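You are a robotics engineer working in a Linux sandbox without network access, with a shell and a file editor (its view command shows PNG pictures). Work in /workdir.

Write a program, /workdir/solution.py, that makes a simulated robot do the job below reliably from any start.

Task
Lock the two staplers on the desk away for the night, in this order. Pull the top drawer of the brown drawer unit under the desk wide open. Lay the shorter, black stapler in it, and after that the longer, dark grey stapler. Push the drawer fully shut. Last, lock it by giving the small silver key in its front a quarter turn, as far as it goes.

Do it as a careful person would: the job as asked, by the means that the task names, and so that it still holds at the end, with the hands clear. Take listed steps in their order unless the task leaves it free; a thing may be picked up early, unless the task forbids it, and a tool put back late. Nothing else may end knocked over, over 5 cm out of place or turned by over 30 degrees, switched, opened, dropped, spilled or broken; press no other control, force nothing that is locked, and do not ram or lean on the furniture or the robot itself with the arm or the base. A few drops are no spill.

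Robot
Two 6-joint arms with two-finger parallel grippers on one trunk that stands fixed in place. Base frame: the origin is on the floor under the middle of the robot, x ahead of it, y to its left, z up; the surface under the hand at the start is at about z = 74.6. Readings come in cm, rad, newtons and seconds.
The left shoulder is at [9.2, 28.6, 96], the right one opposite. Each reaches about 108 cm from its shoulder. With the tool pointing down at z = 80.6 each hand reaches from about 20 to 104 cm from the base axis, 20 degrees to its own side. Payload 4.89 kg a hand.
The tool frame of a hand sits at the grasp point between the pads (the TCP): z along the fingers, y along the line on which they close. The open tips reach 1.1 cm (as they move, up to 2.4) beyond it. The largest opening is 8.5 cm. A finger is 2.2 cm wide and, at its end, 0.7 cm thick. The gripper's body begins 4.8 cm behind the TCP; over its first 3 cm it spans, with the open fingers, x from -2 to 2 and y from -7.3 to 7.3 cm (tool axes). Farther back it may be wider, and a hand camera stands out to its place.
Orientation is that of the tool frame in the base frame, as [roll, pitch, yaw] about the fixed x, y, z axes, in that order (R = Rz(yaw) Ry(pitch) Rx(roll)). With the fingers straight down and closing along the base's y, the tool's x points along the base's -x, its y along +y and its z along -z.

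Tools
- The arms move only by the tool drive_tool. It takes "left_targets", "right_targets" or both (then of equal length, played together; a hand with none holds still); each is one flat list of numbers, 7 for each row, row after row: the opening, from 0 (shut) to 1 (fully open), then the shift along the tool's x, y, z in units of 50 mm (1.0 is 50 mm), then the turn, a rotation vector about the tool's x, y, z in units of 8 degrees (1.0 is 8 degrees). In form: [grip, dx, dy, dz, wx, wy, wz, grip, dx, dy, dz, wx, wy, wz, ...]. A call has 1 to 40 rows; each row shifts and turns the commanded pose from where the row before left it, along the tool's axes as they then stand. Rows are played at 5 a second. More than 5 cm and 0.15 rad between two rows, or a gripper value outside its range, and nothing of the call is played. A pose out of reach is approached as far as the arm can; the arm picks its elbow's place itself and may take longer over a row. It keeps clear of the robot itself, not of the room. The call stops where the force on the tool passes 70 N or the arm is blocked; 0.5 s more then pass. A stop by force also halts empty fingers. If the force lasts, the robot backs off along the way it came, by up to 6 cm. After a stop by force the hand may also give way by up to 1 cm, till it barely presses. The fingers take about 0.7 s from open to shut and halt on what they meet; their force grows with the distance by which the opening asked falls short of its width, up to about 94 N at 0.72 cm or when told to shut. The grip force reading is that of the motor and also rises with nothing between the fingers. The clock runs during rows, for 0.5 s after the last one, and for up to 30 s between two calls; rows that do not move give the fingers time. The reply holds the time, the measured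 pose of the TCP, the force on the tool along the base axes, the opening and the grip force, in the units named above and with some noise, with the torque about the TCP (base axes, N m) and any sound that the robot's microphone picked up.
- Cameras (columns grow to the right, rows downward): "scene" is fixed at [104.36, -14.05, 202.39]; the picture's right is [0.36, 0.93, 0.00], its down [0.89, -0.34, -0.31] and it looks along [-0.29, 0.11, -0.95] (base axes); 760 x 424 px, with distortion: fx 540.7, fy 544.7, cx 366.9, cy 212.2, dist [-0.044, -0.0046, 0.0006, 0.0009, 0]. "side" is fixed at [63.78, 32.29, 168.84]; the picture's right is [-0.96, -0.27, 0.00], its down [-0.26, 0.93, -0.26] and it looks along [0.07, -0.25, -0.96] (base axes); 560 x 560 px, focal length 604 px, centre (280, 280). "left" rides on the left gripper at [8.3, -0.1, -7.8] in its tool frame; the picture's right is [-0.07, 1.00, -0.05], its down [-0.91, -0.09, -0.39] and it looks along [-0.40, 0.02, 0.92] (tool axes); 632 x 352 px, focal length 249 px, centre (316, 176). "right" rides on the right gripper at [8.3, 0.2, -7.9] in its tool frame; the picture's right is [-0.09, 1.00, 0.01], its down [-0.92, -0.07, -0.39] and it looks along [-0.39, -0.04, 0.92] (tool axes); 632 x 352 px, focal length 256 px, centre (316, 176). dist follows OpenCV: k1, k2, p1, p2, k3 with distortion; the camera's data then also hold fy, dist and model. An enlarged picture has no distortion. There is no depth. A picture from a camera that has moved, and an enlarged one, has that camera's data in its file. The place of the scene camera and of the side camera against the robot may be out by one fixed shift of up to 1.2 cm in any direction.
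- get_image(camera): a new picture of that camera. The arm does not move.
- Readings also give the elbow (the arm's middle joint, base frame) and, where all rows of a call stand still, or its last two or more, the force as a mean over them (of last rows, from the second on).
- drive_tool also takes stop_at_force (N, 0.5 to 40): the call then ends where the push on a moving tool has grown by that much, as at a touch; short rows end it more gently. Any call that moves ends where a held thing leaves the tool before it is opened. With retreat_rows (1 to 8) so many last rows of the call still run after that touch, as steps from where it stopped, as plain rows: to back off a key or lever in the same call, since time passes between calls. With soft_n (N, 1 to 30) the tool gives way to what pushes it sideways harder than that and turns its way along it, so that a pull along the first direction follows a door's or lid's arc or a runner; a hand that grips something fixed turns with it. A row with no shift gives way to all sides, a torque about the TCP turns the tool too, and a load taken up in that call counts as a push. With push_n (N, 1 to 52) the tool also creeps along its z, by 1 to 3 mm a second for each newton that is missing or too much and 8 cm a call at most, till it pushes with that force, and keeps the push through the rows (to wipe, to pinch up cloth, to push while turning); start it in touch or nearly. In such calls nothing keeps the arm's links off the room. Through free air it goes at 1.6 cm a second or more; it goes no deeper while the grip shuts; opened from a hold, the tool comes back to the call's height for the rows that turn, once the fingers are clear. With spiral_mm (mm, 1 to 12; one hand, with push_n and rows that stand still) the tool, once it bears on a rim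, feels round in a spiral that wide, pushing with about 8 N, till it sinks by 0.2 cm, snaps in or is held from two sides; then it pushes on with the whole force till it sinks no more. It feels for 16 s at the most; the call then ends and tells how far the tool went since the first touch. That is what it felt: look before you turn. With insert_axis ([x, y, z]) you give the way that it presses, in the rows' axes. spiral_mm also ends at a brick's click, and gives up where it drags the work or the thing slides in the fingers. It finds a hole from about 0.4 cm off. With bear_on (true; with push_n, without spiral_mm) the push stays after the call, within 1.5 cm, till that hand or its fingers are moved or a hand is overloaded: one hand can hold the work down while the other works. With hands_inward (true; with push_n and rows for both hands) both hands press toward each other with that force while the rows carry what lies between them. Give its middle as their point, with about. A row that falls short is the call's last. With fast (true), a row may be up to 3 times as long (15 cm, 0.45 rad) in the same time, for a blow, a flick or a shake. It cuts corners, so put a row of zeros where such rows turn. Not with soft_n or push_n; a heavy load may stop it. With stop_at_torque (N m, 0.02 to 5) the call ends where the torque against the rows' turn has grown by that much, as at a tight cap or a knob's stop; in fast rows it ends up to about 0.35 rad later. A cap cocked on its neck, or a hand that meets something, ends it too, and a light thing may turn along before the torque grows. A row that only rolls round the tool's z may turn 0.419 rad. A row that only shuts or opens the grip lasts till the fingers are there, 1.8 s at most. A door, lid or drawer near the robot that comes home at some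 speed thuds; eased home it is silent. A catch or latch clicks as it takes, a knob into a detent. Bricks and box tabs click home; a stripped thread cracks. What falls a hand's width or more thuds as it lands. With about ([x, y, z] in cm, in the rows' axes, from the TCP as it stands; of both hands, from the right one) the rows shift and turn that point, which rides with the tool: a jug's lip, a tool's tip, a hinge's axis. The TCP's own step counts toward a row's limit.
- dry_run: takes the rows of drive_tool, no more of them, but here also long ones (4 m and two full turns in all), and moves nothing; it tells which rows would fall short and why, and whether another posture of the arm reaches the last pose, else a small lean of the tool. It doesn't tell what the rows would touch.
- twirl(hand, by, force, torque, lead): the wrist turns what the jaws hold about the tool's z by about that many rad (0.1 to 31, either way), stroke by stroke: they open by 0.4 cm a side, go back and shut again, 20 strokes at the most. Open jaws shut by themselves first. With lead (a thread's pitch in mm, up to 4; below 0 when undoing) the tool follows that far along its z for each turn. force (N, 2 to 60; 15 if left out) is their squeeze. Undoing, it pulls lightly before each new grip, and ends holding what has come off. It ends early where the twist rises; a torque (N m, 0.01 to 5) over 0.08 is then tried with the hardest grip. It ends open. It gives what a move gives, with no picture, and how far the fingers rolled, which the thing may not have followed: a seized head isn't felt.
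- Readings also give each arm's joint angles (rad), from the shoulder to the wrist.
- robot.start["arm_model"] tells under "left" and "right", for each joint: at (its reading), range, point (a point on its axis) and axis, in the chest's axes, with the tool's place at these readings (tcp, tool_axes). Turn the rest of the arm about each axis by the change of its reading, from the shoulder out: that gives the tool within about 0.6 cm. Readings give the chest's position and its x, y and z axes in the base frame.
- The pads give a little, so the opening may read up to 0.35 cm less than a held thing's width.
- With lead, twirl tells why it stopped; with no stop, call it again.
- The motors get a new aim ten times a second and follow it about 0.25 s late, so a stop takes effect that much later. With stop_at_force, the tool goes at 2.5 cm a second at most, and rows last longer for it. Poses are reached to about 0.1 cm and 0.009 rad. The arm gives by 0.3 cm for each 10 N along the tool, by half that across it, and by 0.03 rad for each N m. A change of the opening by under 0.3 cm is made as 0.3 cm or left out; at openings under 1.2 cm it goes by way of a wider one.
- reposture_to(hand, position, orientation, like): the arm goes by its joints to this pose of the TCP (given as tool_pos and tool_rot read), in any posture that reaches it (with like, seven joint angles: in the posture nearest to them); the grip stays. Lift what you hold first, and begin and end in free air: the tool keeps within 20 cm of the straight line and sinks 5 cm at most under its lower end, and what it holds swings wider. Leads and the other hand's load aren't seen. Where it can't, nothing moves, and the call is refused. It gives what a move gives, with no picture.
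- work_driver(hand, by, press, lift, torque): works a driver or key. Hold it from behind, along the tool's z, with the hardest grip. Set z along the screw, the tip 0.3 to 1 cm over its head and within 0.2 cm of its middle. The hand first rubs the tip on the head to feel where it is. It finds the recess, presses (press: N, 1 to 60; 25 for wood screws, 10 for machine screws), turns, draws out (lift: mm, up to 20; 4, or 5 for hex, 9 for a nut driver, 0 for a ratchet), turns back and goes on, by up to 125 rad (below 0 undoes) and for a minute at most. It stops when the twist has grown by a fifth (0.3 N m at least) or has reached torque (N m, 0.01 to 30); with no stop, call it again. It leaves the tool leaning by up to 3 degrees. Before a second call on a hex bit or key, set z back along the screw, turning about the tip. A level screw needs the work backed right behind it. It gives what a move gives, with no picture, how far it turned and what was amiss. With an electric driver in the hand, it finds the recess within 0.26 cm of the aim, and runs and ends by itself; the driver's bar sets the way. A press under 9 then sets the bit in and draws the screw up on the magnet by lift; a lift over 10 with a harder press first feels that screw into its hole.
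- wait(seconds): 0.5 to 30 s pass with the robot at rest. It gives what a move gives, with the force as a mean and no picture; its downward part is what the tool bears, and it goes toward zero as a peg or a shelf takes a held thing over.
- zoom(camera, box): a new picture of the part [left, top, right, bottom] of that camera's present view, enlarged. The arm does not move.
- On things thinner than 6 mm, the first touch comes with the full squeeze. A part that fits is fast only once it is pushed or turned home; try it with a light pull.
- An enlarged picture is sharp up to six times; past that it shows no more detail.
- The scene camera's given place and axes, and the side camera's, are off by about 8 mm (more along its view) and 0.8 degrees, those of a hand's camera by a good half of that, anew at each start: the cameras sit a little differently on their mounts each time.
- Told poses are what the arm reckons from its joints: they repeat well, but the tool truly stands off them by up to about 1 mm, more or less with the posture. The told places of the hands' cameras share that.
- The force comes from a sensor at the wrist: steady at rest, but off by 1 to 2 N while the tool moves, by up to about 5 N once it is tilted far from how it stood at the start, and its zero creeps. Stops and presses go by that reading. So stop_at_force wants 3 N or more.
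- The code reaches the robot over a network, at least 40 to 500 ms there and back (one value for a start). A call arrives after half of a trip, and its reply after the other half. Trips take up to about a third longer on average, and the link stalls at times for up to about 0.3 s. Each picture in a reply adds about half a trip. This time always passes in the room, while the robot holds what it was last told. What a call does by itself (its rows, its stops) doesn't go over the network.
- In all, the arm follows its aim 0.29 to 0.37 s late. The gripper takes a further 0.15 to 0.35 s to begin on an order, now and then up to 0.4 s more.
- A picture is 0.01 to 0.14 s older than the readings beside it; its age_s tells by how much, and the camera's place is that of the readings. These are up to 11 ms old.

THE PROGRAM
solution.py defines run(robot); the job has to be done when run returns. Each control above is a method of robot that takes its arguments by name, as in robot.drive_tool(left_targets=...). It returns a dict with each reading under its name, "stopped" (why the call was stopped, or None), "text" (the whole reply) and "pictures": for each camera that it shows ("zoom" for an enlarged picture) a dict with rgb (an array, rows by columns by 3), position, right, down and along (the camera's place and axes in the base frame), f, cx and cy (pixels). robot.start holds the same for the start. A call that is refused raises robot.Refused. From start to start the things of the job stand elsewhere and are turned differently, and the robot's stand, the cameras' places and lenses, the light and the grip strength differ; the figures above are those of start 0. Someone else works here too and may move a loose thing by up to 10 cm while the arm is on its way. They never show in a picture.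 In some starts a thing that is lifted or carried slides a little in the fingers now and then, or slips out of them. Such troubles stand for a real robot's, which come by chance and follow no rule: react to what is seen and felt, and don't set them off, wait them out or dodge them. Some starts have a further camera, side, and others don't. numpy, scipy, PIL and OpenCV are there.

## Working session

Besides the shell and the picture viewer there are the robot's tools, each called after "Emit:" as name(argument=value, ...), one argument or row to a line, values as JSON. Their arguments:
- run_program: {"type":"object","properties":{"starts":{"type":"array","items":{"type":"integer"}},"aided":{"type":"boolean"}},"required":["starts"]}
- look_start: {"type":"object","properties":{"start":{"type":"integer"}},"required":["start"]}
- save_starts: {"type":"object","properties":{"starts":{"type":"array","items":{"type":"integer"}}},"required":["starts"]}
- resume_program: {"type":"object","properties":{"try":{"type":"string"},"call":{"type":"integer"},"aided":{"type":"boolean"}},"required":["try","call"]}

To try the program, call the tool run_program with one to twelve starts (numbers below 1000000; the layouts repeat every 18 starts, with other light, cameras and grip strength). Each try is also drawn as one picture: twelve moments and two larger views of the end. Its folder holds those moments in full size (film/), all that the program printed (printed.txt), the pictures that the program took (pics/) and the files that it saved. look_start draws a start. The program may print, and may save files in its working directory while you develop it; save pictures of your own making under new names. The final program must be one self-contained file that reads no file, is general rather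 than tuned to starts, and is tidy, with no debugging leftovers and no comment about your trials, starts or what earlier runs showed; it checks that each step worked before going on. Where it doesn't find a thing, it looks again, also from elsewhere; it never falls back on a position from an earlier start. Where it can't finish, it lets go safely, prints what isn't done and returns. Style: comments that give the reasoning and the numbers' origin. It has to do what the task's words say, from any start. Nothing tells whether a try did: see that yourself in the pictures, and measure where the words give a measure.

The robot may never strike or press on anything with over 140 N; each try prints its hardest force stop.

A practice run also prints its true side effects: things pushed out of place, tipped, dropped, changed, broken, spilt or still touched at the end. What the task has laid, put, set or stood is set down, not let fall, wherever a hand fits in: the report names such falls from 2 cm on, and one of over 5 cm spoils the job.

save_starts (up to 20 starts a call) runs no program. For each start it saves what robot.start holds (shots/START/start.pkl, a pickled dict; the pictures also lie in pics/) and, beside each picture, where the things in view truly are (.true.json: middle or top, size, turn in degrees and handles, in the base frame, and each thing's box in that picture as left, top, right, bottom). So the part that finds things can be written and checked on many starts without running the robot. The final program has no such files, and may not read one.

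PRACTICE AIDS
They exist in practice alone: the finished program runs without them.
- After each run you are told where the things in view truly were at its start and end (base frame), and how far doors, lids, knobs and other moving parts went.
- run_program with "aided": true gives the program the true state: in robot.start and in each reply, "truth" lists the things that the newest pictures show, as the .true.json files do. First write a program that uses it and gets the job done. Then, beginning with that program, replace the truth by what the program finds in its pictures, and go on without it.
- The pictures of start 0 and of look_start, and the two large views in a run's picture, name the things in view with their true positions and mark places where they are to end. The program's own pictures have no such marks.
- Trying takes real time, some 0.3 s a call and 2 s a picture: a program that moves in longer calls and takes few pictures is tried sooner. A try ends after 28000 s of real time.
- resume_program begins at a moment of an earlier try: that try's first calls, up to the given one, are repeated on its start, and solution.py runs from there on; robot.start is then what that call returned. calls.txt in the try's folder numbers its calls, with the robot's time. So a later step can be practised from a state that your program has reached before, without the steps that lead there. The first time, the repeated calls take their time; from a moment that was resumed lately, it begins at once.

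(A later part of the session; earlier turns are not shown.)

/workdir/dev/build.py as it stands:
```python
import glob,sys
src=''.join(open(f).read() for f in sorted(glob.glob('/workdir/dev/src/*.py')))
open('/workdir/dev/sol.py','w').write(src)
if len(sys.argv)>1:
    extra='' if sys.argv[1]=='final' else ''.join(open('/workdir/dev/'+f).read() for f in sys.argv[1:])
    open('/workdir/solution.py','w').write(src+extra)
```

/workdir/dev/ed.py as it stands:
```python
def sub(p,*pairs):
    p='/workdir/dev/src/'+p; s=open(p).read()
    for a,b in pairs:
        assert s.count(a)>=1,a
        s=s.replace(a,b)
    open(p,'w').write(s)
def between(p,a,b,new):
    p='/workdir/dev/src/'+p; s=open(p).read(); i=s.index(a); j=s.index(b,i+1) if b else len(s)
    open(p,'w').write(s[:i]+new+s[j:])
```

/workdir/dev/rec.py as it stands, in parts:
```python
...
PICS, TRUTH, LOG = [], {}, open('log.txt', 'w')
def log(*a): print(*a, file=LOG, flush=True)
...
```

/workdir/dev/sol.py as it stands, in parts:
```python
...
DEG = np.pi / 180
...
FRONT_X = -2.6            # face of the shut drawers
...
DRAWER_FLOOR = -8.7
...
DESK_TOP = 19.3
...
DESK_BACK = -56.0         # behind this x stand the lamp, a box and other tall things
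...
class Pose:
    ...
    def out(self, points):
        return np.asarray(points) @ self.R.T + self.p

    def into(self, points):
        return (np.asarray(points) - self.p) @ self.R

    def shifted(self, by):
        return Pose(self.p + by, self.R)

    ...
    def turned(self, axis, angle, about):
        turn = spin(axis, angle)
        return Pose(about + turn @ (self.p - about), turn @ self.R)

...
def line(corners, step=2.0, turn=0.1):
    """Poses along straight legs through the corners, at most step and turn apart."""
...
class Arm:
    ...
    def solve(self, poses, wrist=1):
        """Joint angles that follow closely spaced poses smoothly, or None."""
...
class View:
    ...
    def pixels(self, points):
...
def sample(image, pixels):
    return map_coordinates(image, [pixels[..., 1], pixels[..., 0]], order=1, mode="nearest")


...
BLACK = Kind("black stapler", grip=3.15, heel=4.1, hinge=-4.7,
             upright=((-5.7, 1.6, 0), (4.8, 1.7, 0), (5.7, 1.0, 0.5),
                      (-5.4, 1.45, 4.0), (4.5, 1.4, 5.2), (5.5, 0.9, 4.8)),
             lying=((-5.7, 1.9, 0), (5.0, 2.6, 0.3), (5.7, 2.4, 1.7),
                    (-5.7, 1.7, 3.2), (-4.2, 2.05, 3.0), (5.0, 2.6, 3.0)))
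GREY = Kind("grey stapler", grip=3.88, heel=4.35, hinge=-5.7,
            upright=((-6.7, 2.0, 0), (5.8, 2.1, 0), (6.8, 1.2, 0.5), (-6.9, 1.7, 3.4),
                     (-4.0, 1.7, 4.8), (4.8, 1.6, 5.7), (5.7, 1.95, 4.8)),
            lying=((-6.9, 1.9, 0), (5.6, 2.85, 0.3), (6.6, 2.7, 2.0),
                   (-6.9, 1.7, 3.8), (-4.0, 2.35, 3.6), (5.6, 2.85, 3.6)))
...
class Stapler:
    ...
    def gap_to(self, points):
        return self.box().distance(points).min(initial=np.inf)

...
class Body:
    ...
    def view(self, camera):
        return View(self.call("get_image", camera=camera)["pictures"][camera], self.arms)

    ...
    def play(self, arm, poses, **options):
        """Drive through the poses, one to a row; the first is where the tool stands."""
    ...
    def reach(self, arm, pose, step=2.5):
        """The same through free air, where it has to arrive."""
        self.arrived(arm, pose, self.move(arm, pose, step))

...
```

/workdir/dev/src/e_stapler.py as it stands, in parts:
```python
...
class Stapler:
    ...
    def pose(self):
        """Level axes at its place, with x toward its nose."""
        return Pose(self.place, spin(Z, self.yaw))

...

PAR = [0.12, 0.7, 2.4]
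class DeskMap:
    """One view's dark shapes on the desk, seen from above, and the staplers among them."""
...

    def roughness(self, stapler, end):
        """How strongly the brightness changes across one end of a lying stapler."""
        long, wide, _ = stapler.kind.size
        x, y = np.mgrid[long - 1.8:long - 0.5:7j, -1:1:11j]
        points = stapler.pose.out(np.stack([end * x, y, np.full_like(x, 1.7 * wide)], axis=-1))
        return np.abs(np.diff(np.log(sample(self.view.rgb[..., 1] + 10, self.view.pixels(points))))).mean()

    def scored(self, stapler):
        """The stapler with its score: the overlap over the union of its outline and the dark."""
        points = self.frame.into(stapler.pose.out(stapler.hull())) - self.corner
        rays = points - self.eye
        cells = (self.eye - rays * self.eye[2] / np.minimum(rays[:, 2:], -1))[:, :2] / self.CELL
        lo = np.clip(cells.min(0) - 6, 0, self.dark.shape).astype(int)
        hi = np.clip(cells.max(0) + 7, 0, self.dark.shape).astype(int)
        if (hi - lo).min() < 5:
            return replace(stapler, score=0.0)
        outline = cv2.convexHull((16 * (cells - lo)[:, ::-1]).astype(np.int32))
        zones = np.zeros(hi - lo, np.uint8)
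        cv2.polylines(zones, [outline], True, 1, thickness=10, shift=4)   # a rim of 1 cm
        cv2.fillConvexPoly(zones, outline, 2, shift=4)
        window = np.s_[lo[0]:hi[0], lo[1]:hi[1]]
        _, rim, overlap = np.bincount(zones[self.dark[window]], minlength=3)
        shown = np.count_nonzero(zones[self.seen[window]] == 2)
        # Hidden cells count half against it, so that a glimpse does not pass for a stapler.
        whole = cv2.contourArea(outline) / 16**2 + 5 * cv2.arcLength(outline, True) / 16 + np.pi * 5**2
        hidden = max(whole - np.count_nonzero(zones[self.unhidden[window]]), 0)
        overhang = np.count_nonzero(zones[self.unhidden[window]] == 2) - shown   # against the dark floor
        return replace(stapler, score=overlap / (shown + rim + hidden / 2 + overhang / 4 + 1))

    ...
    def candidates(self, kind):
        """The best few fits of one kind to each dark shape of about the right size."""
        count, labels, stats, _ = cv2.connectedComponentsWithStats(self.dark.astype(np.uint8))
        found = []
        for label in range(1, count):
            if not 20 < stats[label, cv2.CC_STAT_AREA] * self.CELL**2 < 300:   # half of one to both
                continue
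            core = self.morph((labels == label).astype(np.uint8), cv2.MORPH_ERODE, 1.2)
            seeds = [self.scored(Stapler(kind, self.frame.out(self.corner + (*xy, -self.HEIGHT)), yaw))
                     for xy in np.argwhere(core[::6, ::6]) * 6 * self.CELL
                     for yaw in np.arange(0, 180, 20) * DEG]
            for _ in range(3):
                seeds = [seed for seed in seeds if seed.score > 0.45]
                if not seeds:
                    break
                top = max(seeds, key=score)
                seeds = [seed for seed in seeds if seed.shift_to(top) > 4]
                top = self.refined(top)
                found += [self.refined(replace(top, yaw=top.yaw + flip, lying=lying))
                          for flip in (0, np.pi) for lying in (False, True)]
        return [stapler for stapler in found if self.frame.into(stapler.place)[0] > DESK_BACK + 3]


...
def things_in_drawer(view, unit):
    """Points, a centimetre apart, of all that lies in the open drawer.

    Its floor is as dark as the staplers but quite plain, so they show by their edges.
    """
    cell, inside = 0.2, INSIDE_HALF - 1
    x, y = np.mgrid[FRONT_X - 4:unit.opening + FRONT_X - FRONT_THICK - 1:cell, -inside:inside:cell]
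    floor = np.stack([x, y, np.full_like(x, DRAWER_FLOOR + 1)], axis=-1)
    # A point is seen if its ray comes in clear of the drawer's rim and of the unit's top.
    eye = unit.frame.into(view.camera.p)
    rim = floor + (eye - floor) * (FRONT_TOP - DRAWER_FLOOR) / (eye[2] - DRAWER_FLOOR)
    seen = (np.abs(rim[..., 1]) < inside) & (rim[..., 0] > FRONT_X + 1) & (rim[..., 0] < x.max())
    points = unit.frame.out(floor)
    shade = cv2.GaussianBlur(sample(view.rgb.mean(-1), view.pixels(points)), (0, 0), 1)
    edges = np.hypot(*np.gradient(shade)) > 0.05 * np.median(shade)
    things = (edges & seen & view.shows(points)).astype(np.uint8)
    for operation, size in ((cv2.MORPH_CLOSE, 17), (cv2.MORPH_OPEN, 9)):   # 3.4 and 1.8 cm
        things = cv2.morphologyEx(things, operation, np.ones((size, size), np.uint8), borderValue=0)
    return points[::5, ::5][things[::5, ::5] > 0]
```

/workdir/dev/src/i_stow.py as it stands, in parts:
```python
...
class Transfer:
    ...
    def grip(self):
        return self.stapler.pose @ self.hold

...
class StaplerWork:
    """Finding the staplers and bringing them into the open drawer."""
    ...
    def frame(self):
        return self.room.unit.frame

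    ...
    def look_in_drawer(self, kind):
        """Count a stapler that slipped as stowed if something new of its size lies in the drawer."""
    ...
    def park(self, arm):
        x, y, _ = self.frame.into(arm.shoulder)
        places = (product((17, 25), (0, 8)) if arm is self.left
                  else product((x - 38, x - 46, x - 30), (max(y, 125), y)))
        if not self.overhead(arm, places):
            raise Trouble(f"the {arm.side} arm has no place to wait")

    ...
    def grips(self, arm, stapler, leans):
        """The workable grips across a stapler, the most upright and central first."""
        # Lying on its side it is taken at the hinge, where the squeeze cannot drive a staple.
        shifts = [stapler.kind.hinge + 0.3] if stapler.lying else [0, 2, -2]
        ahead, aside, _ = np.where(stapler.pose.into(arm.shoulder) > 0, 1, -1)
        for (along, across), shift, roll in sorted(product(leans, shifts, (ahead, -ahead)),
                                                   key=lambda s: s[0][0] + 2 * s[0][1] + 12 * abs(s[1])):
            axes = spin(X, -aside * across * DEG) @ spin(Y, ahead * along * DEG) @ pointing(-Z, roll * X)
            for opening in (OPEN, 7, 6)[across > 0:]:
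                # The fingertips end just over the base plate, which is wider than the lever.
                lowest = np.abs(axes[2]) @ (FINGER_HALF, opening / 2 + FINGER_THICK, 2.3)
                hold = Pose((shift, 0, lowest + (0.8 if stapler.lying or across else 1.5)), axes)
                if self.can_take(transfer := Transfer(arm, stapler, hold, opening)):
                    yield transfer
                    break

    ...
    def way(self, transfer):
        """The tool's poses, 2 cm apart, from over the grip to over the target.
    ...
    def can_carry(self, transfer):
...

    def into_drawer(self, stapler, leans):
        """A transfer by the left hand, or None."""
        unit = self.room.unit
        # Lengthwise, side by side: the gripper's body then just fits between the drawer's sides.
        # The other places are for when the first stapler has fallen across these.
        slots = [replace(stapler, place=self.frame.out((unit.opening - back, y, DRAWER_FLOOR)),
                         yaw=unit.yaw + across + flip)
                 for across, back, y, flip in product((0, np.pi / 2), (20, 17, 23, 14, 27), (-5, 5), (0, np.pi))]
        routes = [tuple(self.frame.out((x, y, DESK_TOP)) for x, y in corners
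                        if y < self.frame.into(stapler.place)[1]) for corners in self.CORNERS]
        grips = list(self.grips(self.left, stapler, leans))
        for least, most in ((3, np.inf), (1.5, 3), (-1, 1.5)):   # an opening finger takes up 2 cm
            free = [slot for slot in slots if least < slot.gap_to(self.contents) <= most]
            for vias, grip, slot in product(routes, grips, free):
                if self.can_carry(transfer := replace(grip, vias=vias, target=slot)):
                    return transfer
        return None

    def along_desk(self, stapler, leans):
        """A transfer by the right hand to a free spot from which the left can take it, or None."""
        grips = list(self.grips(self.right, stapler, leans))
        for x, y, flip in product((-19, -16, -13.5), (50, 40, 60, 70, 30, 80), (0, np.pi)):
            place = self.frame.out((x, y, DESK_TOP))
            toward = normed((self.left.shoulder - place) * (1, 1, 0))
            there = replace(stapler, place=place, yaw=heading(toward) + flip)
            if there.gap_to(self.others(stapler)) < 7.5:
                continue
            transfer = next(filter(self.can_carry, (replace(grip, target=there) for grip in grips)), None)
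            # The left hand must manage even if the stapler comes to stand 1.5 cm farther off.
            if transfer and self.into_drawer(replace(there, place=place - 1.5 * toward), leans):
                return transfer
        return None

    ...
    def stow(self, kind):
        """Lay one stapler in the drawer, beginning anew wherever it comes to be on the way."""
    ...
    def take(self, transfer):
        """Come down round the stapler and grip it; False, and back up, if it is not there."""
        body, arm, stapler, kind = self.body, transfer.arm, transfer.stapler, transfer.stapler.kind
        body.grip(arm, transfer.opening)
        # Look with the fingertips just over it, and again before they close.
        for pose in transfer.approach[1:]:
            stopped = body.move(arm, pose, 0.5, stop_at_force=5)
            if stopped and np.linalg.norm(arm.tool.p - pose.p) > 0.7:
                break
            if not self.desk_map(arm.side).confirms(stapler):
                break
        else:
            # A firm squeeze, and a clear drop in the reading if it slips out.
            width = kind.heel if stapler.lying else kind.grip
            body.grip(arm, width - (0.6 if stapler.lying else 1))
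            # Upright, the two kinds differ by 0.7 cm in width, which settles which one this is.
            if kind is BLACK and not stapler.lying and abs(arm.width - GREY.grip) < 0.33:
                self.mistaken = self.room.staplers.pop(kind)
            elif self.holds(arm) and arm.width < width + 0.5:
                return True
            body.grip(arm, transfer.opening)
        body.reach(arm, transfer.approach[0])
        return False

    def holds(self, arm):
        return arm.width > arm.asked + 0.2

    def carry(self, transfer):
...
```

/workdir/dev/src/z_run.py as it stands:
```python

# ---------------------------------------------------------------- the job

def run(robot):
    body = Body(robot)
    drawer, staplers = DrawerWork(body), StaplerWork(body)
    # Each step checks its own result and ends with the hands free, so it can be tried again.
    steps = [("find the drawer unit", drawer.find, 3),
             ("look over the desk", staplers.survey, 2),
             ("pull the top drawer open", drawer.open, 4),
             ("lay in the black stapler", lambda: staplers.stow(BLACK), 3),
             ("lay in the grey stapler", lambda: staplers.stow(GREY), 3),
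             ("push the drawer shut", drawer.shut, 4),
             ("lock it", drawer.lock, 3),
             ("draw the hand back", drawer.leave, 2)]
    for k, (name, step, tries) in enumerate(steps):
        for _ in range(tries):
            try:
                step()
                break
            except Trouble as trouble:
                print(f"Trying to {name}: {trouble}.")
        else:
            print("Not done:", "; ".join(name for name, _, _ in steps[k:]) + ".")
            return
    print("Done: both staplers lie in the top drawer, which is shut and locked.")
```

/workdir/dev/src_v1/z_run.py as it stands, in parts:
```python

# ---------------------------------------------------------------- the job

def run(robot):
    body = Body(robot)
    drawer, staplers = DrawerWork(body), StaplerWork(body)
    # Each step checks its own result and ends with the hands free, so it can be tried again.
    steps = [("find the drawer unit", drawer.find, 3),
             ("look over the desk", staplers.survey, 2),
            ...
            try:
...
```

```bash
cd /workdir/dev; python3 - <<'E'
from ed import *
sub('e_stapler.py',("PAR = [0.12, 0.7, 2.4]\n",""),("PAR[0]","0.12"),("PAR[1]","0.65"),("PAR[2]","2.4"),
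("        return [stapler for stapler in found if self.frame.into(stapler.place)[0] > DESK_BACK + 3]",
"        return [stapler for stapler in found if self.frame.into(stapler.place)[0] > DESK_BACK + 3\n                and (not stapler.lying or self.jaw_at_nose(stapler))]"),
("np.mgrid[FRONT_X - 4:","np.mgrid[FRONT_X - 6:"),("rim[..., 0] > FRONT_X + 1","rim[..., 0] > FRONT_X + 0.8"))
between('e_stapler.py',"    def roughness","    def scored",'''    def jaw_at_nose(self, stapler):
        """Whether a lying one is the right way round: the jaw has twice the solid tail's contrast or more."""
        long, wide, _ = stapler.kind.size
        x, y = np.mgrid[long - 2.5:long - 0.5:7j, -1:1:15j]
        ends = [np.stack([end * x, y, np.full_like(x, 1.3 * wide)], axis=-1) for end in (1, -1)]
        nose, tail = np.abs(np.diff(sample(self.view.rgb[..., 1], self.view.pixels(stapler.pose.out(ends)))))
        return nose.mean() > tail.mean()

''')
sub('i_stow.py',("product((17, 25), (0, 8))","product((21, 28), (0, 8))"),("hinge + 0.3]","hinge]"))
E
python3 build.py; python3 t_stap.py | sed 's/||.*//' | tr '\n' ' ' | sed 's/ALL//g'
cat > e_tip.py <<'E'

_carry = StaplerWork.carry; COUNT = {}
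def _carry2(self, tr):
    b, arm, kind = self.body, tr.arm, tr.stapler.kind
    b.view(arm.side); log('   lever', tr.stapler.lying, [TRUTH.get(kind.name + x, {}).get('now') for x in (' lever', ' magazine', ' tray')], b.reply[arm.side + '_finger_force'])
    n = COUNT[kind] = COUNT.get(kind, 0) + 1
    if n <= 2 and not tr.stapler.lying:   # roll it onto its side, away from the edge
        ax = tr.stapler.pose.R[:, 0]; sg = np.sign(np.cross(ax, Z) @ -self.frame.R[:, 0] + .01)
        up = arm.tool.shifted(4 * Z); b.reach(arm, up)
        for g in (sg, -sg):
            P = line([up, up.turned(ax, g * 52 * DEG, up.p)])
            if arm.solve(P) is not None: b.play(arm, P); break
        b.grip(arm, 7); b.reach(arm, up.shifted(7 * Z)); del self.room.staplers[kind]; return
    _carry(self, tr)
    if kind in self.stowed: c = self.contents; self.look_in_drawer(kind); self.contents = c
StaplerWork.carry = _carry2
E
python3 build.py rec.py e_tip.py
```

```text
0  b 0.93 (0.2,0.4,0) g 0.90 (0.0,-0.2,1)  1  b 0.94 (0.2,-1.2,1) g 0.93 (0.5,-1.1,0)  2  b 0.94 (-0.7,0.4,1) g 0.94 (-0.3,0.3,0)  3  b 0.91 (1.6,4.9,-1) g 0.88 (-5.5,-2.8,3)  4  b 0.95 (0.5,-0.5,0) g 0.94 (-0.8,-0.2,-179)  5  b 0.93 (1.1,0.5,1) g 0.95 (0.5,-0.5,1)  6  b 0.92 (-0.4,-1.0,-0) g 0.88 (0.8,0.6,-177)  7  b 0.92 (-0.9,-0.5,0) g 0.88 (-1.6,-1.7,-2)  8  b 0.95 (0.5,-1.2,-1) g 0.95 (0.5,0.2,0)  9  b 0.93 (1.8,-1.2,1) g 0.90 (0.1,2.2,-1)  10  b 0.87 (-0.2,-0.1,-1) g 0.91 (0.4,-0.2,1)  11  b 0.94 (-0.3,-1.6,0) g 0.92 (-0.2,1.0,-1)  12  b 0.95 (0.1,1.8,0) g 0.91 (0.8,0.1,-1)  13  b 0.87 (-2.3,-0.4,4) g 0.90 (0.8,-0.3,1)  14  b 0.95 (0.1,-1.0,1) g 0.89 (1.6,-0.5,2)  15  b 0.93 (-1.1,1.0,1) g 0.94 (-0.6,-1.4,1)  16  b 0.93 (0.6,0.4,1) g 0.86 (1.3,0.5,-5)  17  b 0.89 (-0.7,-2.6,0) g 0.92 (1.8,2.7,180)  18  b 0.91 (-1.2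,0.4,-1) g 0.89 (1.4,0.6,-4)  19  b 0.90 (-1.4,0.1,-3) g 0.88 (-0.8,-1.9,4)  20  b 0.94 (-1.1,0.5,-1) g 0.89 (-0.8,0.7,-1)  21  b 0.94 (1.1,1.0,0) g 0.96 (-1.9,-0.3,-0)  22  b 0.95 (0.3,-1.5,-1) g 0.93 (-1.5,0.6,1)  23  b 0.93 (-0.1,0.1,-1) g 0.91 (0.2,0.1,-2)  24  b 0.94 (0.7,-0.6,1) g 0.88 (1.6,1.2,3)  25  b 0.94 (1.0,2.1,3) g 0.91 (0.8,1.5,0)  26  b 0.95 (-1.2,-1.2,1) g 0.93 (0.1,0.3,-1)  27  b 0.93 (0.1,-0.5,0) g 0.91 (-0.1,0.0,177)  28  b 0.92 (-0.5,0.5,-2) g 0.88 (0.4,-0.9,0)  29  b 0.96 (2.3,-0.7,-1) g 0.94 (-2.4,0.8,-1)  30  b 0.95 (0.2,0.8,1) g 0.90 (-0.5,0.0,-0)  31  b 0.78 (-1.2,0.5,-148) g 0.88 (-0.7,0.1,2)  32  b 0.95 (-0.7,-0.6,1) g 0.85 (0.5,1.7,4)  33  b 0.89 (-2.0,-0.9,2) g 0.93 (0.1,-1.1,2)  34  b 0.88 (-0.3,-0.5,4) g 0.70 (1.0,-1.7,-6)  35  b 0.91 (1.5,0.2,-1) g 0.91 (-1.1,-0.2,-179)  36  b 0.92 (0.6,-1.4,-0) g 0.93 (-0.8,0.7,-1)  51  b 0.94 (-0.3,-0.3,1) g 0.90 (0.5,0.0,-1)  
```

Emit:
run_program(
  starts=[87,64,72,68],
  aided=true,
)

```text
start 87: the program ran to its end; ended at 886 s after 566 calls; force stops 0; side effects: black stapler was dropped, not set down; picture: runs/009_start87/film.png
truly, at the start (base frame, cm): top drawer middle [59.7, 87.7, 50.3], slid to 0.0 (shut 0.0, open 35.0); black stapler middle [57.1, 50.9, 77.3], turned 0.0 degrees; grey stapler middle [58.1, 18.3, 77.3], turned -114.0 degrees; drawer key middle [44.2, 70.9, 58.6], turned to 0.0 degrees (shut 0.0, open 90.0); grey stapler lever middle [58.8, 18.0, 80.0], turned to -0.0 degrees (shut 0.0, open 10.0); order form bottom sheet middle [88.6, 4.6, 75.7], its own corners [[77.8, 11.5, 75.7], [78.4, -3.2, 75.7], [99.4, -2.3, 75.7], [98.8, 12.4, 75.7]], 100% lying open; order form top sheet middle [88.9, 5.0, 75.7], its own corners [[78.2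, 12.2, 75.7], [78.5, -2.6, 75.7], [99.5, -2.2, 75.7], [99.2, 12.6, 75.7]], 100% lying open; delivery note middle [91.1, -14.9, 75.7], its own corners [[79.5, -9.4, 75.7], [82.0, -24.0, 75.7], [102.7, -20.3, 75.7], [100.2, -5.7, 75.7]], 100% lying open; invoice bottom sheet middle [87.4, 23.6, 75.7], its own corners [[75.9, 29.1, 75.7], [78.3, 14.5, 75.7], [99.0, 18.0, 75.7], [96.6, 32.6, 75.7]], 100% lying open; invoice top sheet middle [87.7, 24.0, 75.7], its own corners [[76.3, 29.9, 75.7], [78.3, 15.2, 75.7], [99.1, 18.1, 75.7], [97.1, 32.8, 75.7]], 100% lying open
truly, at the end (base frame, cm): top drawer middle [24.8, 84.7, 50.3], slid to 35.0 (shut 0.0, open 35.0); black stapler middle [2.0, 43.4, 2.3], turned -117.0 degrees; top desk drawer top [26.2, 84.7, 47.7], turned -85.0 degrees; grey stapler middle [58.1, 18.3, 77.3], turned -114.0 degrees; drawer key middle [9.4, 67.9, 58.6], turned to 0.0 degrees (shut 0.0, open 90.0); grey stapler lever middle [58.8, 18.0, 80.0], turned to -0.0 degrees (shut 0.0, open 10.0); grey stapler magazine middle [57.8, 18.4, 78.8], turned to 0.0 degrees (shut 0.0, open 6.0); grey stapler tray middle [59.1, 17.8, 78.3], slid to 0.02 (shut 0.0, open 8.2); grey stapler release button middle [51.7, 21.1, 77.2], slid to -0.0 (shut 0.0, open 0.3); invoice bottom sheet middle [87.4, 23.6, 75.7], its own corners [[75.9, 29.1, 75.7], [78.3, 14.5, 75.7], [99.0, 18.0, 75.7], [96.6, 32.6, 75.7]], 100% lying open; invoice top sheet middle [87.7, 24.0, 75.7], its own corners [[76.3, 29.9, 75.7], [78.3, 15.2, 75.7], [99.1, 18.1, 75.7], [97.1, 32.8, 75.7]], 100% lying open; order form bottom sheet middle [88.6, 4.6, 75.7], its own corners [[77.8, 11.5, 75.7], [78.4, -3.2, 75.7], [99.4, -2.3, 75.7], [98.8, 12.4, 75.7]], 100% lying open; order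 form top sheet middle [88.9, 5.0, 75.7], its own corners [[78.2, 12.2, 75.7], [78.5, -2.6, 75.7], [99.5, -2.2, 75.7], [99.2, 12.6, 75.7]], 100% lying open
truly, parts that move: top drawer slides from 0 (shut) to 350 (open) mm: 0 at the start, 0 to 350 on the way, 350 at the end; drawer key turns from 0 (shut) to 90 (open) degrees: 0 at the start, 0 to 0 on the way, 0 at the end; grey stapler lever turns from 0 (shut) to 10 (open) degrees: -0 at the start, -0 to -0 on the way, -0 at the end; middle drawer slides from 0 (shut) to 350 (open) mm: 0 at the start, 0 to 0 on the way, 0 at the end; black stapler lever turns from 0 (shut) to 12 (open) degrees: -0 at the start, -0 to -0 on the way, -0 at the end; black stapler magazine turns from 0 (shut) to 8 (open) degrees: 0 at the start, 0 to 0 on the way, 0 at the end; black stapler release button slides from 0 (shut) to 3 (open) mm: -0 at the start, -0 to -0 on the way, -0 at the end; grey stapler magazine turns from 0 (shut) to 6 (open) degrees: 0 at the start, 0 to 0 on the way, 0 at the end
Trying to lay in the black stapler: the black stapler is still not in the drawer.
Trying to lay in the black stapler: the black stapler is still not in the drawer.
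Trying to lay in the black stapler: the black stapler is still not in the drawer.
Not done: lay in the black stapler; lay in the grey stapler; push the drawer shut; lock it; draw the hand back.

start 64: the program ran to its end; ended at 240 s after 124 calls; force stops 0; side effects: none; picture: runs/009_start64/film.png
truly, at the start (base frame, cm): top drawer middle [102.8, 20.9, 49.0], slid to 0.0 (shut 0.0, open 35.0); black stapler middle [50.4, -35.7, 75.9], turned -136.0 degrees; grey stapler middle [63.2, -29.3, 75.9], turned 105.0 degrees; drawer key middle [80.0, 19.4, 57.2], turned to 0.0 degrees (shut 0.0, open 90.0); grey stapler lever middle [62.5, -29.5, 78.7], turned to -0.0 degrees (shut 0.0, open 10.0); grey stapler magazine middle [63.5, -29.2, 77.5], turned to 0.0 degrees (shut 0.0, open 6.0); grey stapler tray middle [62.1, -29.6, 77.0], slid to 0.02 (shut 0.0, open 8.2); black stapler release button middle [46.2, -31.4, 75.8], slid to -0.0 (shut 0.0, open 0.3); black stapler lever middle [50.7, -36.0, 78.5], turned to -0.0 degrees (shut 0.0, open 12.0)
truly, at the end (base frame, cm): top drawer middle [102.8, 20.9, 49.0], slid to -0.0 (shut 0.0, open 35.0); black stapler middle [108.6, 22.9, 47.9], turned 11.0 degrees; grey stapler middle [98.7, 16.1, 48.3], turned -166.0 degrees; drawer key middle [80.0, 19.3, 57.1], turned to 90.0 degrees (shut 0.0, open 90.0); letter scale tare button middle [32.6, -89.9, 76.2], slid to -0.0 (shut 0.0, open 0.2); binder clip middle [26.9, -96.3, 75.1], turned -109.0 degrees; letter scale middle [42.7, -91.0, 75.2], turned -129.0 degrees; pen middle [20.7, -104.1, 74.8], turned -121.0 degrees; delivery note middle [54.8, -75.0, 74.3], its own corners [[50.2, -63.1, 74.3], [42.0, -75.4, 74.3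], [59.5, -87.0, 74.3], [67.7, -74.7, 74.3]], 100% lying open; marker pen middle [22.6, -108.2, 75.2], turned -133.0 degrees; crumpled paper ball middle [42.7, -107.0, 76.2], turned -129.0 degrees; lock bar middle [81.2, 15.8, 36.6], slid to 0.47 (shut 0.0, open 0.6)
truly, parts that move: top drawer slides from 0 (shut) to 350 (open) mm: 0 at the start, 0 to 350 on the way, -0 at the end; drawer key turns from 0 (shut) to 90 (open) degrees: 0 at the start, 0 to 90 on the way, 90 at the end; grey stapler lever turns from 0 (shut) to 10 (open) degrees: -0 at the start, -0 to 2.4 on the way, -0 at the end; grey stapler magazine turns from 0 (shut) to 6 (open) degrees: 0 at the start, 0 to 2.4 on the way, 0 at the end; grey stapler tray slides from 0 (shut) to 82 (open) mm: 0.2 at the start, 0.1 to 0.2 on the way, 0.2 at the end; black stapler release button slides from 0 (shut) to 3 (open) mm: -0 at the start, -0 to -0 on the way, -0 at the end; black stapler lever turns from 0 (shut) to 12 (open) degrees: -0 at the start, -0 to -0 on the way, -0 at the end; middle drawer slides from 0 (shut) to 350 (open) mm: 0 at the start, 0 to 0 on the way, 0 at the end
Done: both staplers lie in the top drawer, which is shut and locked.

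start 72: the program ran to its end; ended at 330 s after 157 calls; force stops 0; side effects: none; picture: runs/009_start72/film.png
truly, at the start (base frame, cm): top drawer middle [109.7, 14.9, 49.3], slid to 0.0 (shut 0.0, open 35.0); black stapler middle [83.4, -17.4, 76.2], turned -139.0 degrees; grey stapler middle [55.5, -34.3, 76.2], turned 0.0 degrees; drawer key middle [86.9, 14.5, 57.5], turned to 0.0 degrees (shut 0.0, open 90.0); grey stapler lever middle [55.5, -33.5, 79.0], turned to -0.0 degrees (shut 0.0, open 10.0); black stapler lever middle [83.7, -17.8, 78.8], turned to -0.0 degrees (shut 0.0, open 12.0); grey stapler tray middle [55.5, -33.1, 77.3], slid to 0.02 (shut 0.0, open 8.2)
truly, at the end (base frame, cm): top drawer middle [109.7, 14.9, 49.3], slid to 0.0 (shut 0.0, open 35.0); black stapler middle [114.5, 15.6, 48.2], turned 88.0 degrees; grey stapler middle [105.4, 11.1, 48.2], turned 49.0 degrees; drawer key middle [86.9, 14.5, 57.5], turned to 90.0 degrees (shut 0.0, open 90.0); letter scale tare button middle [34.1, -92.3, 76.5], slid to -0.0 (shut 0.0, open 0.2); binder clip middle [28.2, -98.5, 76.3], turned 167.0 degrees; letter scale middle [44.2, -93.8, 75.5], turned -131.0 degrees; pen middle [21.6, -105.9, 75.1], turned -123.0 degrees; marker pen middle [23.3, -110.0, 75.5], turned -135.0 degrees; delivery note middle [57.1, -78.5, 74.6], its own corners [[53.0, -66.3, 74.6], [44.3, -78.2, 74.6], [61.1, -90.7, 74.6], [69.9, -78.8, 74.6]], 100% lying open; grey stapler lever middle [104.8, 11.7, 51.0], turned to -0.0 degrees (shut 0.0, open 10.0); crumpled paper ball middle [43.5, -109.9, 76.6], turned -131.0 degrees; grey stapler tray middle [104.5, 11.9, 49.3], slid to 0.0 (shut 0.0, open 8.2)
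truly, parts that move: top drawer slides from 0 (shut) to 350 (open) mm: 0 at the start, 0 to 350 on the way, 0 at the end; drawer key turns from 0 (shut) to 90 (open) degrees: 0 at the start, 0 to 90 on the way, 90 at the end; grey stapler lever turns from 0 (shut) to 10 (open) degrees: -0 at the start, -0 to 0.2 on the way, -0 at the end; black stapler lever turns from 0 (shut) to 12 (open) degrees: -0 at the start, -0 to 2.3 on the way, -0 at the end; grey stapler tray slides from 0 (shut) to 82 (open) mm: 0.2 at the start, 0 to 0.2 on the way, 0 at the end; middle drawer slides from 0 (shut) to 350 (open) mm: 0 at the start, 0 to 0 on the way, 0 at the end; letter scale tare button slides from 0 (shut) to 2 (open) mm: -0 at the start, -0 to -0 on the way, -0 at the end; black stapler release button slides from 0 (shut) to 3 (open) mm: -0 at the start, -0 to -0 on the way, -0 at the end
Done: both staplers lie in the top drawer, which is shut and locked.

start 68: the program ran to its end; ended at 395 s after 173 calls; force stops 0; side effects: none; picture: runs/009_start68/film.png
truly, at the start (base frame, cm): top drawer middle [103.5, 19.1, 49.3], slid to 0.0 (shut 0.0, open 35.0); black stapler middle [87.8, -9.7, 76.2], turned -150.0 degrees; grey stapler middle [63.0, -33.9, 76.2], turned 134.0 degrees; drawer key middle [80.7, 17.9, 57.5], turned to 0.0 degrees (shut 0.0, open 90.0); grey stapler lever middle [62.4, -34.5, 79.0], turned to -0.0 degrees (shut 0.0, open 10.0); grey stapler magazine middle [63.2, -33.7, 77.8], turned to 0.0 degrees (shut 0.0, open 6.0); grey stapler tray middle [62.1, -34.7, 77.3], slid to 0.02 (shut 0.0, open 8.2); black stapler release button middle [84.8, -4.5, 76.1], slid to -0.0 (shut 0.0, open 0.3); black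 stapler lever middle [88.0, -10.1, 78.8], turned to -0.0 degrees (shut 0.0, open 12.0)
truly, at the end (base frame, cm): top drawer middle [103.5, 19.1, 49.3], slid to -0.0 (shut 0.0, open 35.0); black stapler middle [110.8, 17.7, 48.2], turned 91.0 degrees; grey stapler middle [99.4, 15.0, 48.2], turned 51.0 degrees; drawer key middle [80.7, 17.9, 57.5], turned to 90.0 degrees (shut 0.0, open 90.0); letter scale tare button middle [31.8, -90.7, 76.5], slid to -0.0 (shut 0.0, open 0.2); binder clip middle [26.1, -97.0, 75.5], turned -109.0 degrees; letter scale middle [42.0, -91.9, 75.5], turned -129.0 degrees; pen middle [19.8, -104.8, 75.1], turned -121.0 degrees; delivery note middle [54.3, -76.2, 74.6], its own corners [[49.8, -64.1, 74.6], [41.4, -76.3, 74.6], [58.7, -88.2, 74.6], [67.1, -76.0, 74.6]], 100% lying open; marker pen middle [21.6, -108.9, 75.5], turned -133.0 degrees; crumpled paper ball middle [41.8, -108.0, 76.5], turned -129.0 degrees; grey stapler lever middle [98.8, 15.5, 51.0], turned to -0.0 degrees (shut 0.0, open 10.0); grey stapler tray middle [98.5, 15.7, 49.3], slid to 0.01 (shut 0.0, open 8.2)
truly, parts that move: top drawer slides from 0 (shut) to 350 (open) mm: 0 at the start, 0 to 350 on the way, -0 at the end; drawer key turns from 0 (shut) to 90 (open) degrees: 0 at the start, 0 to 90 on the way, 90 at the end; grey stapler lever turns from 0 (shut) to 10 (open) degrees: -0 at the start, -0 to 0.1 on the way, -0 at the end; grey stapler magazine turns from 0 (shut) to 6 (open) degrees: 0 at the start, 0 to 0 on the way, 0 at the end; grey stapler tray slides from 0 (shut) to 82 (open) mm: 0.2 at the start, 0 to 0.2 on the way, 0.1 at the end; black stapler release button slides from 0 (shut) to 3 (open) mm: -0 at the start, -0 to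 -0 on the way, -0 at the end; black stapler lever turns from 0 (shut) to 12 (open) degrees: -0 at the start, -0 to 8.6 on the way, -0 at the end; middle drawer slides from 0 (shut) to 350 (open) mm: 0 at the start, 0 to 0 on the way, 0 at the end
Done: both staplers lie in the top drawer, which is shut and locked.
```

```bash
cd /workdir/dev; for s in 64 72 68; do echo == $s; grep -E "take.grip|left the tool|lever|heard|set_down.move.*stopped" ../runs/009_start$s/log.txt | sed -e 's/stow\.//; s/_carry2.//; s/  */ /g; s/\[ /[/g; s/ F \[.*\] w/ w/; s/(left hand).*one//' | cut -c1-110; done; echo; grep -vE "   pic|fit" ../runs/009_start87/log.txt | sed -n '18,44p' | sed -e 's/stow\.//; s/  */ /g; s/\[ /[/g; s/ F \[.*\] w/ w/' | cut -c1-150
```

```text
== 64
65.8 take.grip l 1 p [-14.79 76.52 23.18] w 3.16 
 lever False [0.0, None, None] 33.2
90.8 take.grip l 1 p [-9.57 80.4 22.43] w 4.12 
 lever True [-0.0, 0.0, 0.0] 21.6
116.0 carry.set_down.move l 36 p [16.67 -5.13 -5.52] w 4.08 stopped in row 32 (left hand): the force on the to
143.2 take.grip l 1 p [-24.95 46.19 22.58] w 4.36 
 lever True [1.5, 1.5, 0.01] 22.1
164.3 carry.set_down.move l 36 p [9.2 4.91 -5.4 ] w 4.32 stopped in row 31 (left hand): the force on the tool 
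195.8 shut.slide.move l 18 p [1.03 -0.1 0.5 ] w 1.48 stopped in row 16 (left hand): the force on the tool chan
== 72
76.9 take.grip l 1 p [-22.31 41.08 23.42] w 3.19 
 lever False [0.0, None, None] 44.6
108.1 take.grip l 1 p [-17.82 33.45 22.6 ] w 4.2 
 lever True [2.3, 2.3, 0.01] 28.6
130.1 carry.set_down.move l 36 p [16.37 -5.08 -5.42] w 4.2 stopped in row 32 (left hand): the force on the too
158.3 take.grip l 1 p [-12.36 72.09 23.31] w 3.92 
 lever False [0.0, None, 0.02] 44.2
185.8 take.grip l 1 p [-13.51 71.95 23.2 ] w 3.92 
 lever False [0.2, None, 0.0] 44.1
213.7 take.grip l 1 p [-13.72 71.8 23.32] w 3.92 
 lever False [0.0, None, 0.0] 44.7
240.1 carry.set_down.move l 36 p [14.97 5.1 -4.67] w 3.92 stopped in row 32 (left hand): the force on the tool
278.3 shut.slide.move l 19 p [0.83 -0.03 0.42] w 1.48 stopped in row 16 (left hand): the force on the tool cha
== 68
78.6 take.grip l 1 p [-26.65 31.59 23.35] w 3.18 
 lever False [-0.0, None, None] 84.3
114.3 take.grip l 1 p [-24.63 22.82 22.68] w 4.09 heard: click
 lever True [8.6, 7.6, 0.0] 54.9
135.2 carry.set_down.move l 36 p [12.64 -4.83 -5.31] w 4.09 stopped in row 32 (left hand): the force on the to
164.4 take.grip r 1 p [-22.55 66.52 23.23] w 3.92 
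 lever False [0.1, 0.0, 0.02] 86.7
204.4 take.grip r 1 p [-22.45 66.4 23.13] w 3.92 
 lever False [0.0, 0.0, 0.0] 88.1
242.5 take.grip r 1 p [-20.98 66.77 23.19] w 3.95 
 lever False [-0.0, 0.0, 0.01] 83.4
254.5 carry.set_down.move r 22 p [-19.05 50.07 23.19] w 3.95 stopped in row 18 (right hand): the force on the 
282.3 take.grip l 1 p [-19.1 50.2 23.21] w 3.92 
 lever False [0.0, 0.0, 0.01] 81.0
306.2 carry.set_down.move l 37 p [14.96 5.14 -4.75] w 3.92 stopped in row 32 (left hand): the force on the too
344.1 shut.slide.move l 18 p [0.95 0.02 0.26] w 1.44 stopped in row 15 (left hand): the force on the tool chan

 seen black 0.90 [-15.65 36.65] -99 err [-0.75 -0.93] -4; grey 0.94 [-13.15 68.47] 150 err [0.25 0.05] -1;
 seen black 0.95 [-14.94 35.97] -94 err [-0.13 -0.16] 1; grey 0.75 [-13.15 68.47] 150 old err [0.25 0.05] -1;
53.9 take.move l 15 p [-14.89 36. 29.05] w 8.53 
57.3 take.move l 12 p [-14.94 36.03 23.02] w 8.53 
59.5 take.grip l 1 p [-14.93 36.03 23.03] w 3.16 
 lever False [0.0, 0.0, None] 76.8
60.9 _carry2.reach.move l 2 p [-14.89 36. 27.03] w 3.16 
63.7 _carry2 l 10 p [-14.88 35.99 27.06] w 3.16 
65.2 _carry2.grip l 1 p [-14.88 35.99 27.03] w 7.04 
68.0 _carry2.reach.move l 10 p [-14.96 36.06 34.03] w 7.04 heard: thud, thud
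 seen grey 0.93 [-13.13 68.47] 150 err [0.23 0.03] -1;
71.0 find.searches.grip l 1 p [-14.94 36.08 34.08] w 8.53 
74.7 find.searches.overhead.go.travel l 15 p [-12.08 50.03 45.31] w 8.53 
 seen grey 0.89 [-12.98 68.48] 151 err [0.1 -0.05] 0;
77.4 find.searches.overhead.go.travel l 7 p [-12.04 24.95 45.28] w 8.53 
 seen grey 0.75 [-12.98 68.48] 151 old err [0.1 -0.05] 0;
80.7 find.searches.overhead.go.travel l 7 p [-12. 0.1 45.31] w 8.53 
 seen grey 0.75 [-12.98 68.48] 151 old err [0.1 -0.05] 0;
83.7 find.searches.park.overhead.go.travel l 10 p [21.03 -0. 45.2 ] w 8.53 
86.7 find.searches.overhead.go.travel r 11 p [-11.9 94.93 45.24] w 8.53 
 seen black 0.89 [-11.06 68.24] 154 err [59.73 2.25] 6;
90.2 aim.plan.park.overhead.go.travel r 11 p [6.22 125.05 45.32] w 8.53 
96.9 aim.go.travel l 25 p [-10.86 68.13 35.11] w 8.53 
 seen black 0.75 [-11.06 68.24] 154 old err [59.73 2.25] 6;
 seen grey 0.92 [-13.35 68.7 ] 151 err [0.54 -0.06] 0;
 seen grey 0.92 [-13.35 68.7 ] 151 err [0.54 -0.06] 0;
103.0 find.searches.overhead.go.travel l 6 p [-12.1 50.05 45.4 ] w 8.53 
```

```bash
cd /workdir/dev; python3 - <<'E'
from ed import *
sub('i_stow.py',
("""        routes = [tuple(self.frame.out((x, y, DESK_TOP)) for x, y in corners
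                        if y < self.frame.into(stapler.place)[1]) for corners in self.CORNERS]
""","""        # If it can, it first moves inland and turns square to the edge: a dropped one rolls sideways.
        x0, y0, _ = self.frame.into(stapler.place)
        routes = [((min(x0, -19), y0 - 5),) * inland + corners
                  for corners in self.CORNERS for inland in (int(y0 > 20), 0)]
        routes = [tuple(self.frame.out((x, y, DESK_TOP)) for x, y in route if y < y0) for route in routes]
"""),
("""            # A firm squeeze, and a clear drop in the reading if it slips out.
            width = kind.heel if stapler.lying else kind.grip
            body.grip(arm, width - (0.6 if stapler.lying else 1))
""","""            # Upright it gets the full squeeze. Lying, it gets about 25 N: more would work the lever.
            width = kind.heel if stapler.lying else kind.grip
            for squeeze in (0.25, 0.55) if stapler.lying else (1,):
                body.grip(arm, width - squeeze)
                if self.holds(arm):
                    break
"""),
("arm.asked + 0.2\n","arm.asked + 0.12   # empty fingers reach the asked opening to 0.05 cm\n"))
E
python3 build.py;  python3 t_plan.py | sed -e 's/\[route[^]]*\]//g; s/([^)]*)//g; s/ [0-9.]*s\b//g; s/o8.5//g; s/sh0//g; s/12, 3//g' | tr -s ' ' | cut -c1-150; cd ..; for d in runs/00[6-9]*; do echo -n "${d:9} "; grep -E "open.slide" $d/log.txt | sed -e 's/.* F \[ *\([-0-9.]*\).* w \([0-9.]*\) \(stopped\)\?.*/\1(\2)\3/' | tr '\n' ' ';  grep -E "turn_key" $d/log.txt | sed -e 's/.* M \[ *\([-0-9.]*\).* w \([0-9.]*\) \(stopped in row [0-9]*\)\?.*/| \1(\2)\3/' | tr '\n' ' '; echo; done
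```

```text
0 b:l l20 v[36, ] ->[15 -5] -180 g:l l20 v[67, ] ->[15 5] 0 key 
1 b:l l20 v[62, ] ->[15 -5] 0 g:r l0 v[] ->[-19 50] 0 g:l l20 v[45, ] ->[15 5] 0 key 
2 b:l l0 v[34, ] ->[15 -5] 0 g:l l0 v[66, ] ->[15 5] 0 key 
3 b:l l10 v[62, ] ->[15 -5] 0 g:r l0 v[] ->[-19 50] -2 g:l l10 v[45, ] ->[15 5] 0 key 
4 b:l l0 v[42, ] ->[15 -5] 0 g:l l0 v[56, ] ->[15 5] -180 key 
5 b:l l20 v[55, ] ->[15 -5] 0 g:r l0 v[] ->[-19 50] 1 g:l l20 v[45, ] ->[15 5] 0 key 
6 b:l l30 sh-2 v[13, 6] ->[12 -5] -180 g:r l0 v[] ->[-19 50] 3 g:l l30 sh2 v[45, 13, 6] ->[12 5] 0 key 
7 b:l l30 sh-2 v[] ->[12 -5] -180 g:l l30 sh-2 v[64, ] ->[12 5] -180 key 
8 b:l l10 v[43, ] ->[15 -5] 0 g:l l10 v[63, ] ->[15 5] 0 key 
9 b:l l0 v[25, ] ->[15 -5] 0 g:l l0 v[62, ] ->[15 5] -180 key 
10 b:l l10 v[71, ] ->[15 5] 90 g:l l10 v[58, ] ->[ 8 -5] 90 key 
11 b:r l0 v[] ->[-19 50] -3 b:l l10 v[45, ] ->[15 -5] 0 g:l l30 sh2 v[73, ] ->[12 5] 0 key 
12 b:r l30 sh2 v[] ->[-19 50] -1 b:l l20 v[45, ] ->[15 -5] 0 g:l l30 v[77, ] ->[12 5] 0 key 
13 b:r l0 v[] ->[-19 50] -2 b:l l20 v[45, ] ->[15 -5] 0 g:l l30 v[] ->[12 5] 0 key 
14 b:l l20 v[27, ] ->[15 -5] -180 g:r l0 v[] ->[-19 50] -4 g:l l0 v[45, ] ->[15 5] 0 key 
15 b:l l0 v[31, ] ->[15 -5] 0 g:l l0 v[63, ] ->[15 5] -180 key 
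16 b:l l20 v[44, ] ->[15 -5] -180 g:r l0 v[] ->[-19 50] 1 g:l l20 v[45, ] ->[15 5] 0 key 
17 b:r l0 v[] ->[-19 50] 2 b:l l20 v[45, ] ->[15 -5] 0 g:r l0 v[] ->[-19 50] 2 g:l l20 v[45, ] ->[15 5] 0 key 
start1 -5.8(1.47) -6.7(1.47) -4.1(1.47)stopped | 0.15(0.28) | 0.1(0.28)stopped in row 16 
start58 -1.7(1.52) -2.1(1.48) -0.8(1.48)stopped | 0.26(0.29) | 0.19(0.29)stopped in row 16 
start60 -1.2(1.61) -0.5(1.61) 0.1(1.61)stopped 
start61 -4.8(1.6) -4.9(1.6) -4.1(1.6)stopped | 0.53(0.29) | 0.67(0.29)stopped in row 16 
start63 -3.1(1.48) -3.6(1.43) -0.9(1.37)stopped | 0.28(0.28) | 0.22(0.28)stopped in row 16 
start69 -3.7(1.47) -4.5(1.47) -3.9(1.44)stopped 
start71 -2.1(1.51) -2.2(1.51) -1.4(1.51)stopped | 0.17(0.29) | 0.1(0.29)stopped in row 16 
start56 -1.3(1.51) -1.7(1.48) 1.3(1.48)stopped 
start62 -1.8(1.48) -1.5(1.48) 0.(1.48)stopped 
start76 -1.2(1.53) -0.1(1.5) -0.2(1.5)stopped 
start81 -3.1(1.47) 0.(1.44) 1.(1.44)stopped 
start64 -5.(1.52) -4.6(1.52) -4.3(1.48)stopped | 0.15(0.29) | 0.15(0.29)stopped in row 16 
start68 -5.(1.47) -5.1(1.44) -0.8(1.4)stopped | 0.1(0.28) | 0.09(0.28)stopped in row 16 
start72 -5.(1.48) -4.9(1.48) -2.5(1.48)stopped | 0.14(0.28) | 0.1(0.28)stopped in row 16 
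start87 -1.6(1.48) -1.7(1.44) 0.6(1.4)stopped 
```

```bash
cd /workdir/dev; python3 - <<'E'
from ed import *
between('i_stow.py',"    def into_drawer(","    def along_desk(",'''    def slots(self, stapler):
        """Groups of places in the drawer, the best group first.

        Lengthwise and 5 cm off the middle, the gripper's body just fits between the drawer's
        sides. Crosswise and tighter places are for when the first stapler has fallen in the way.
        """
        unit = self.room.unit
        for (least, most), across in product(((3, np.inf), (1.5, 3), (-1, 1.5)), (0, np.pi / 2)):
            slots = [replace(stapler, place=self.frame.out((unit.opening - back, y, DRAWER_FLOOR)),
                             yaw=unit.yaw + across + flip)
                     for back, y, flip in product((20, 17, 23, 14, 27), (-5, 5), (0, np.pi))]
            yield [slot for slot in slots if least < slot.gap_to(self.contents) <= most]

    def into_drawer(self, stapler, leans):
        """A transfer by the left hand, or None."""
        # If it can, it first moves inland and turns square to the edge: a dropped one rolls sideways.
        x0, y0, _ = self.frame.into(stapler.place)
        routes = [((min(x0, -19), y0 - 5),) * inland + corners
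                  for corners in self.CORNERS for inland in (int(y0 > 20), 0)]
        routes = [tuple(self.frame.out((x, y, DESK_TOP)) for x, y in route if y < y0) for route in routes]
        grips = list(self.grips(self.left, stapler, leans))
        for slots in self.slots(stapler):
            for vias, grip, slot in product(routes, grips, slots):
                if self.can_carry(transfer := replace(grip, vias=vias, target=slot)):
                    return transfer
        return None

''')
sub('z_run.py',("stow(BLACK), 3)","stow(BLACK), 2)"),("stow(GREY), 3)","stow(GREY), 2)"))
E
python3 build.py rec.py; python3 t_plan.py 10 | cut -c1-200
```

```text
10 (30, 0, 0, 1, 1) 0.0s b:l l0 o8.5 sh0 v[12, 3] ->[15 -5] -180 0.2s [route 3 0.1s] g:l l10 o8.5 sh0 v[58, 12, 3] ->[15  5] 0 0.1s (30, 0, 0, 1, 1) 0.0s key(20, 1, -1) [route 3 0.1s] [route 3 0.0s]
```

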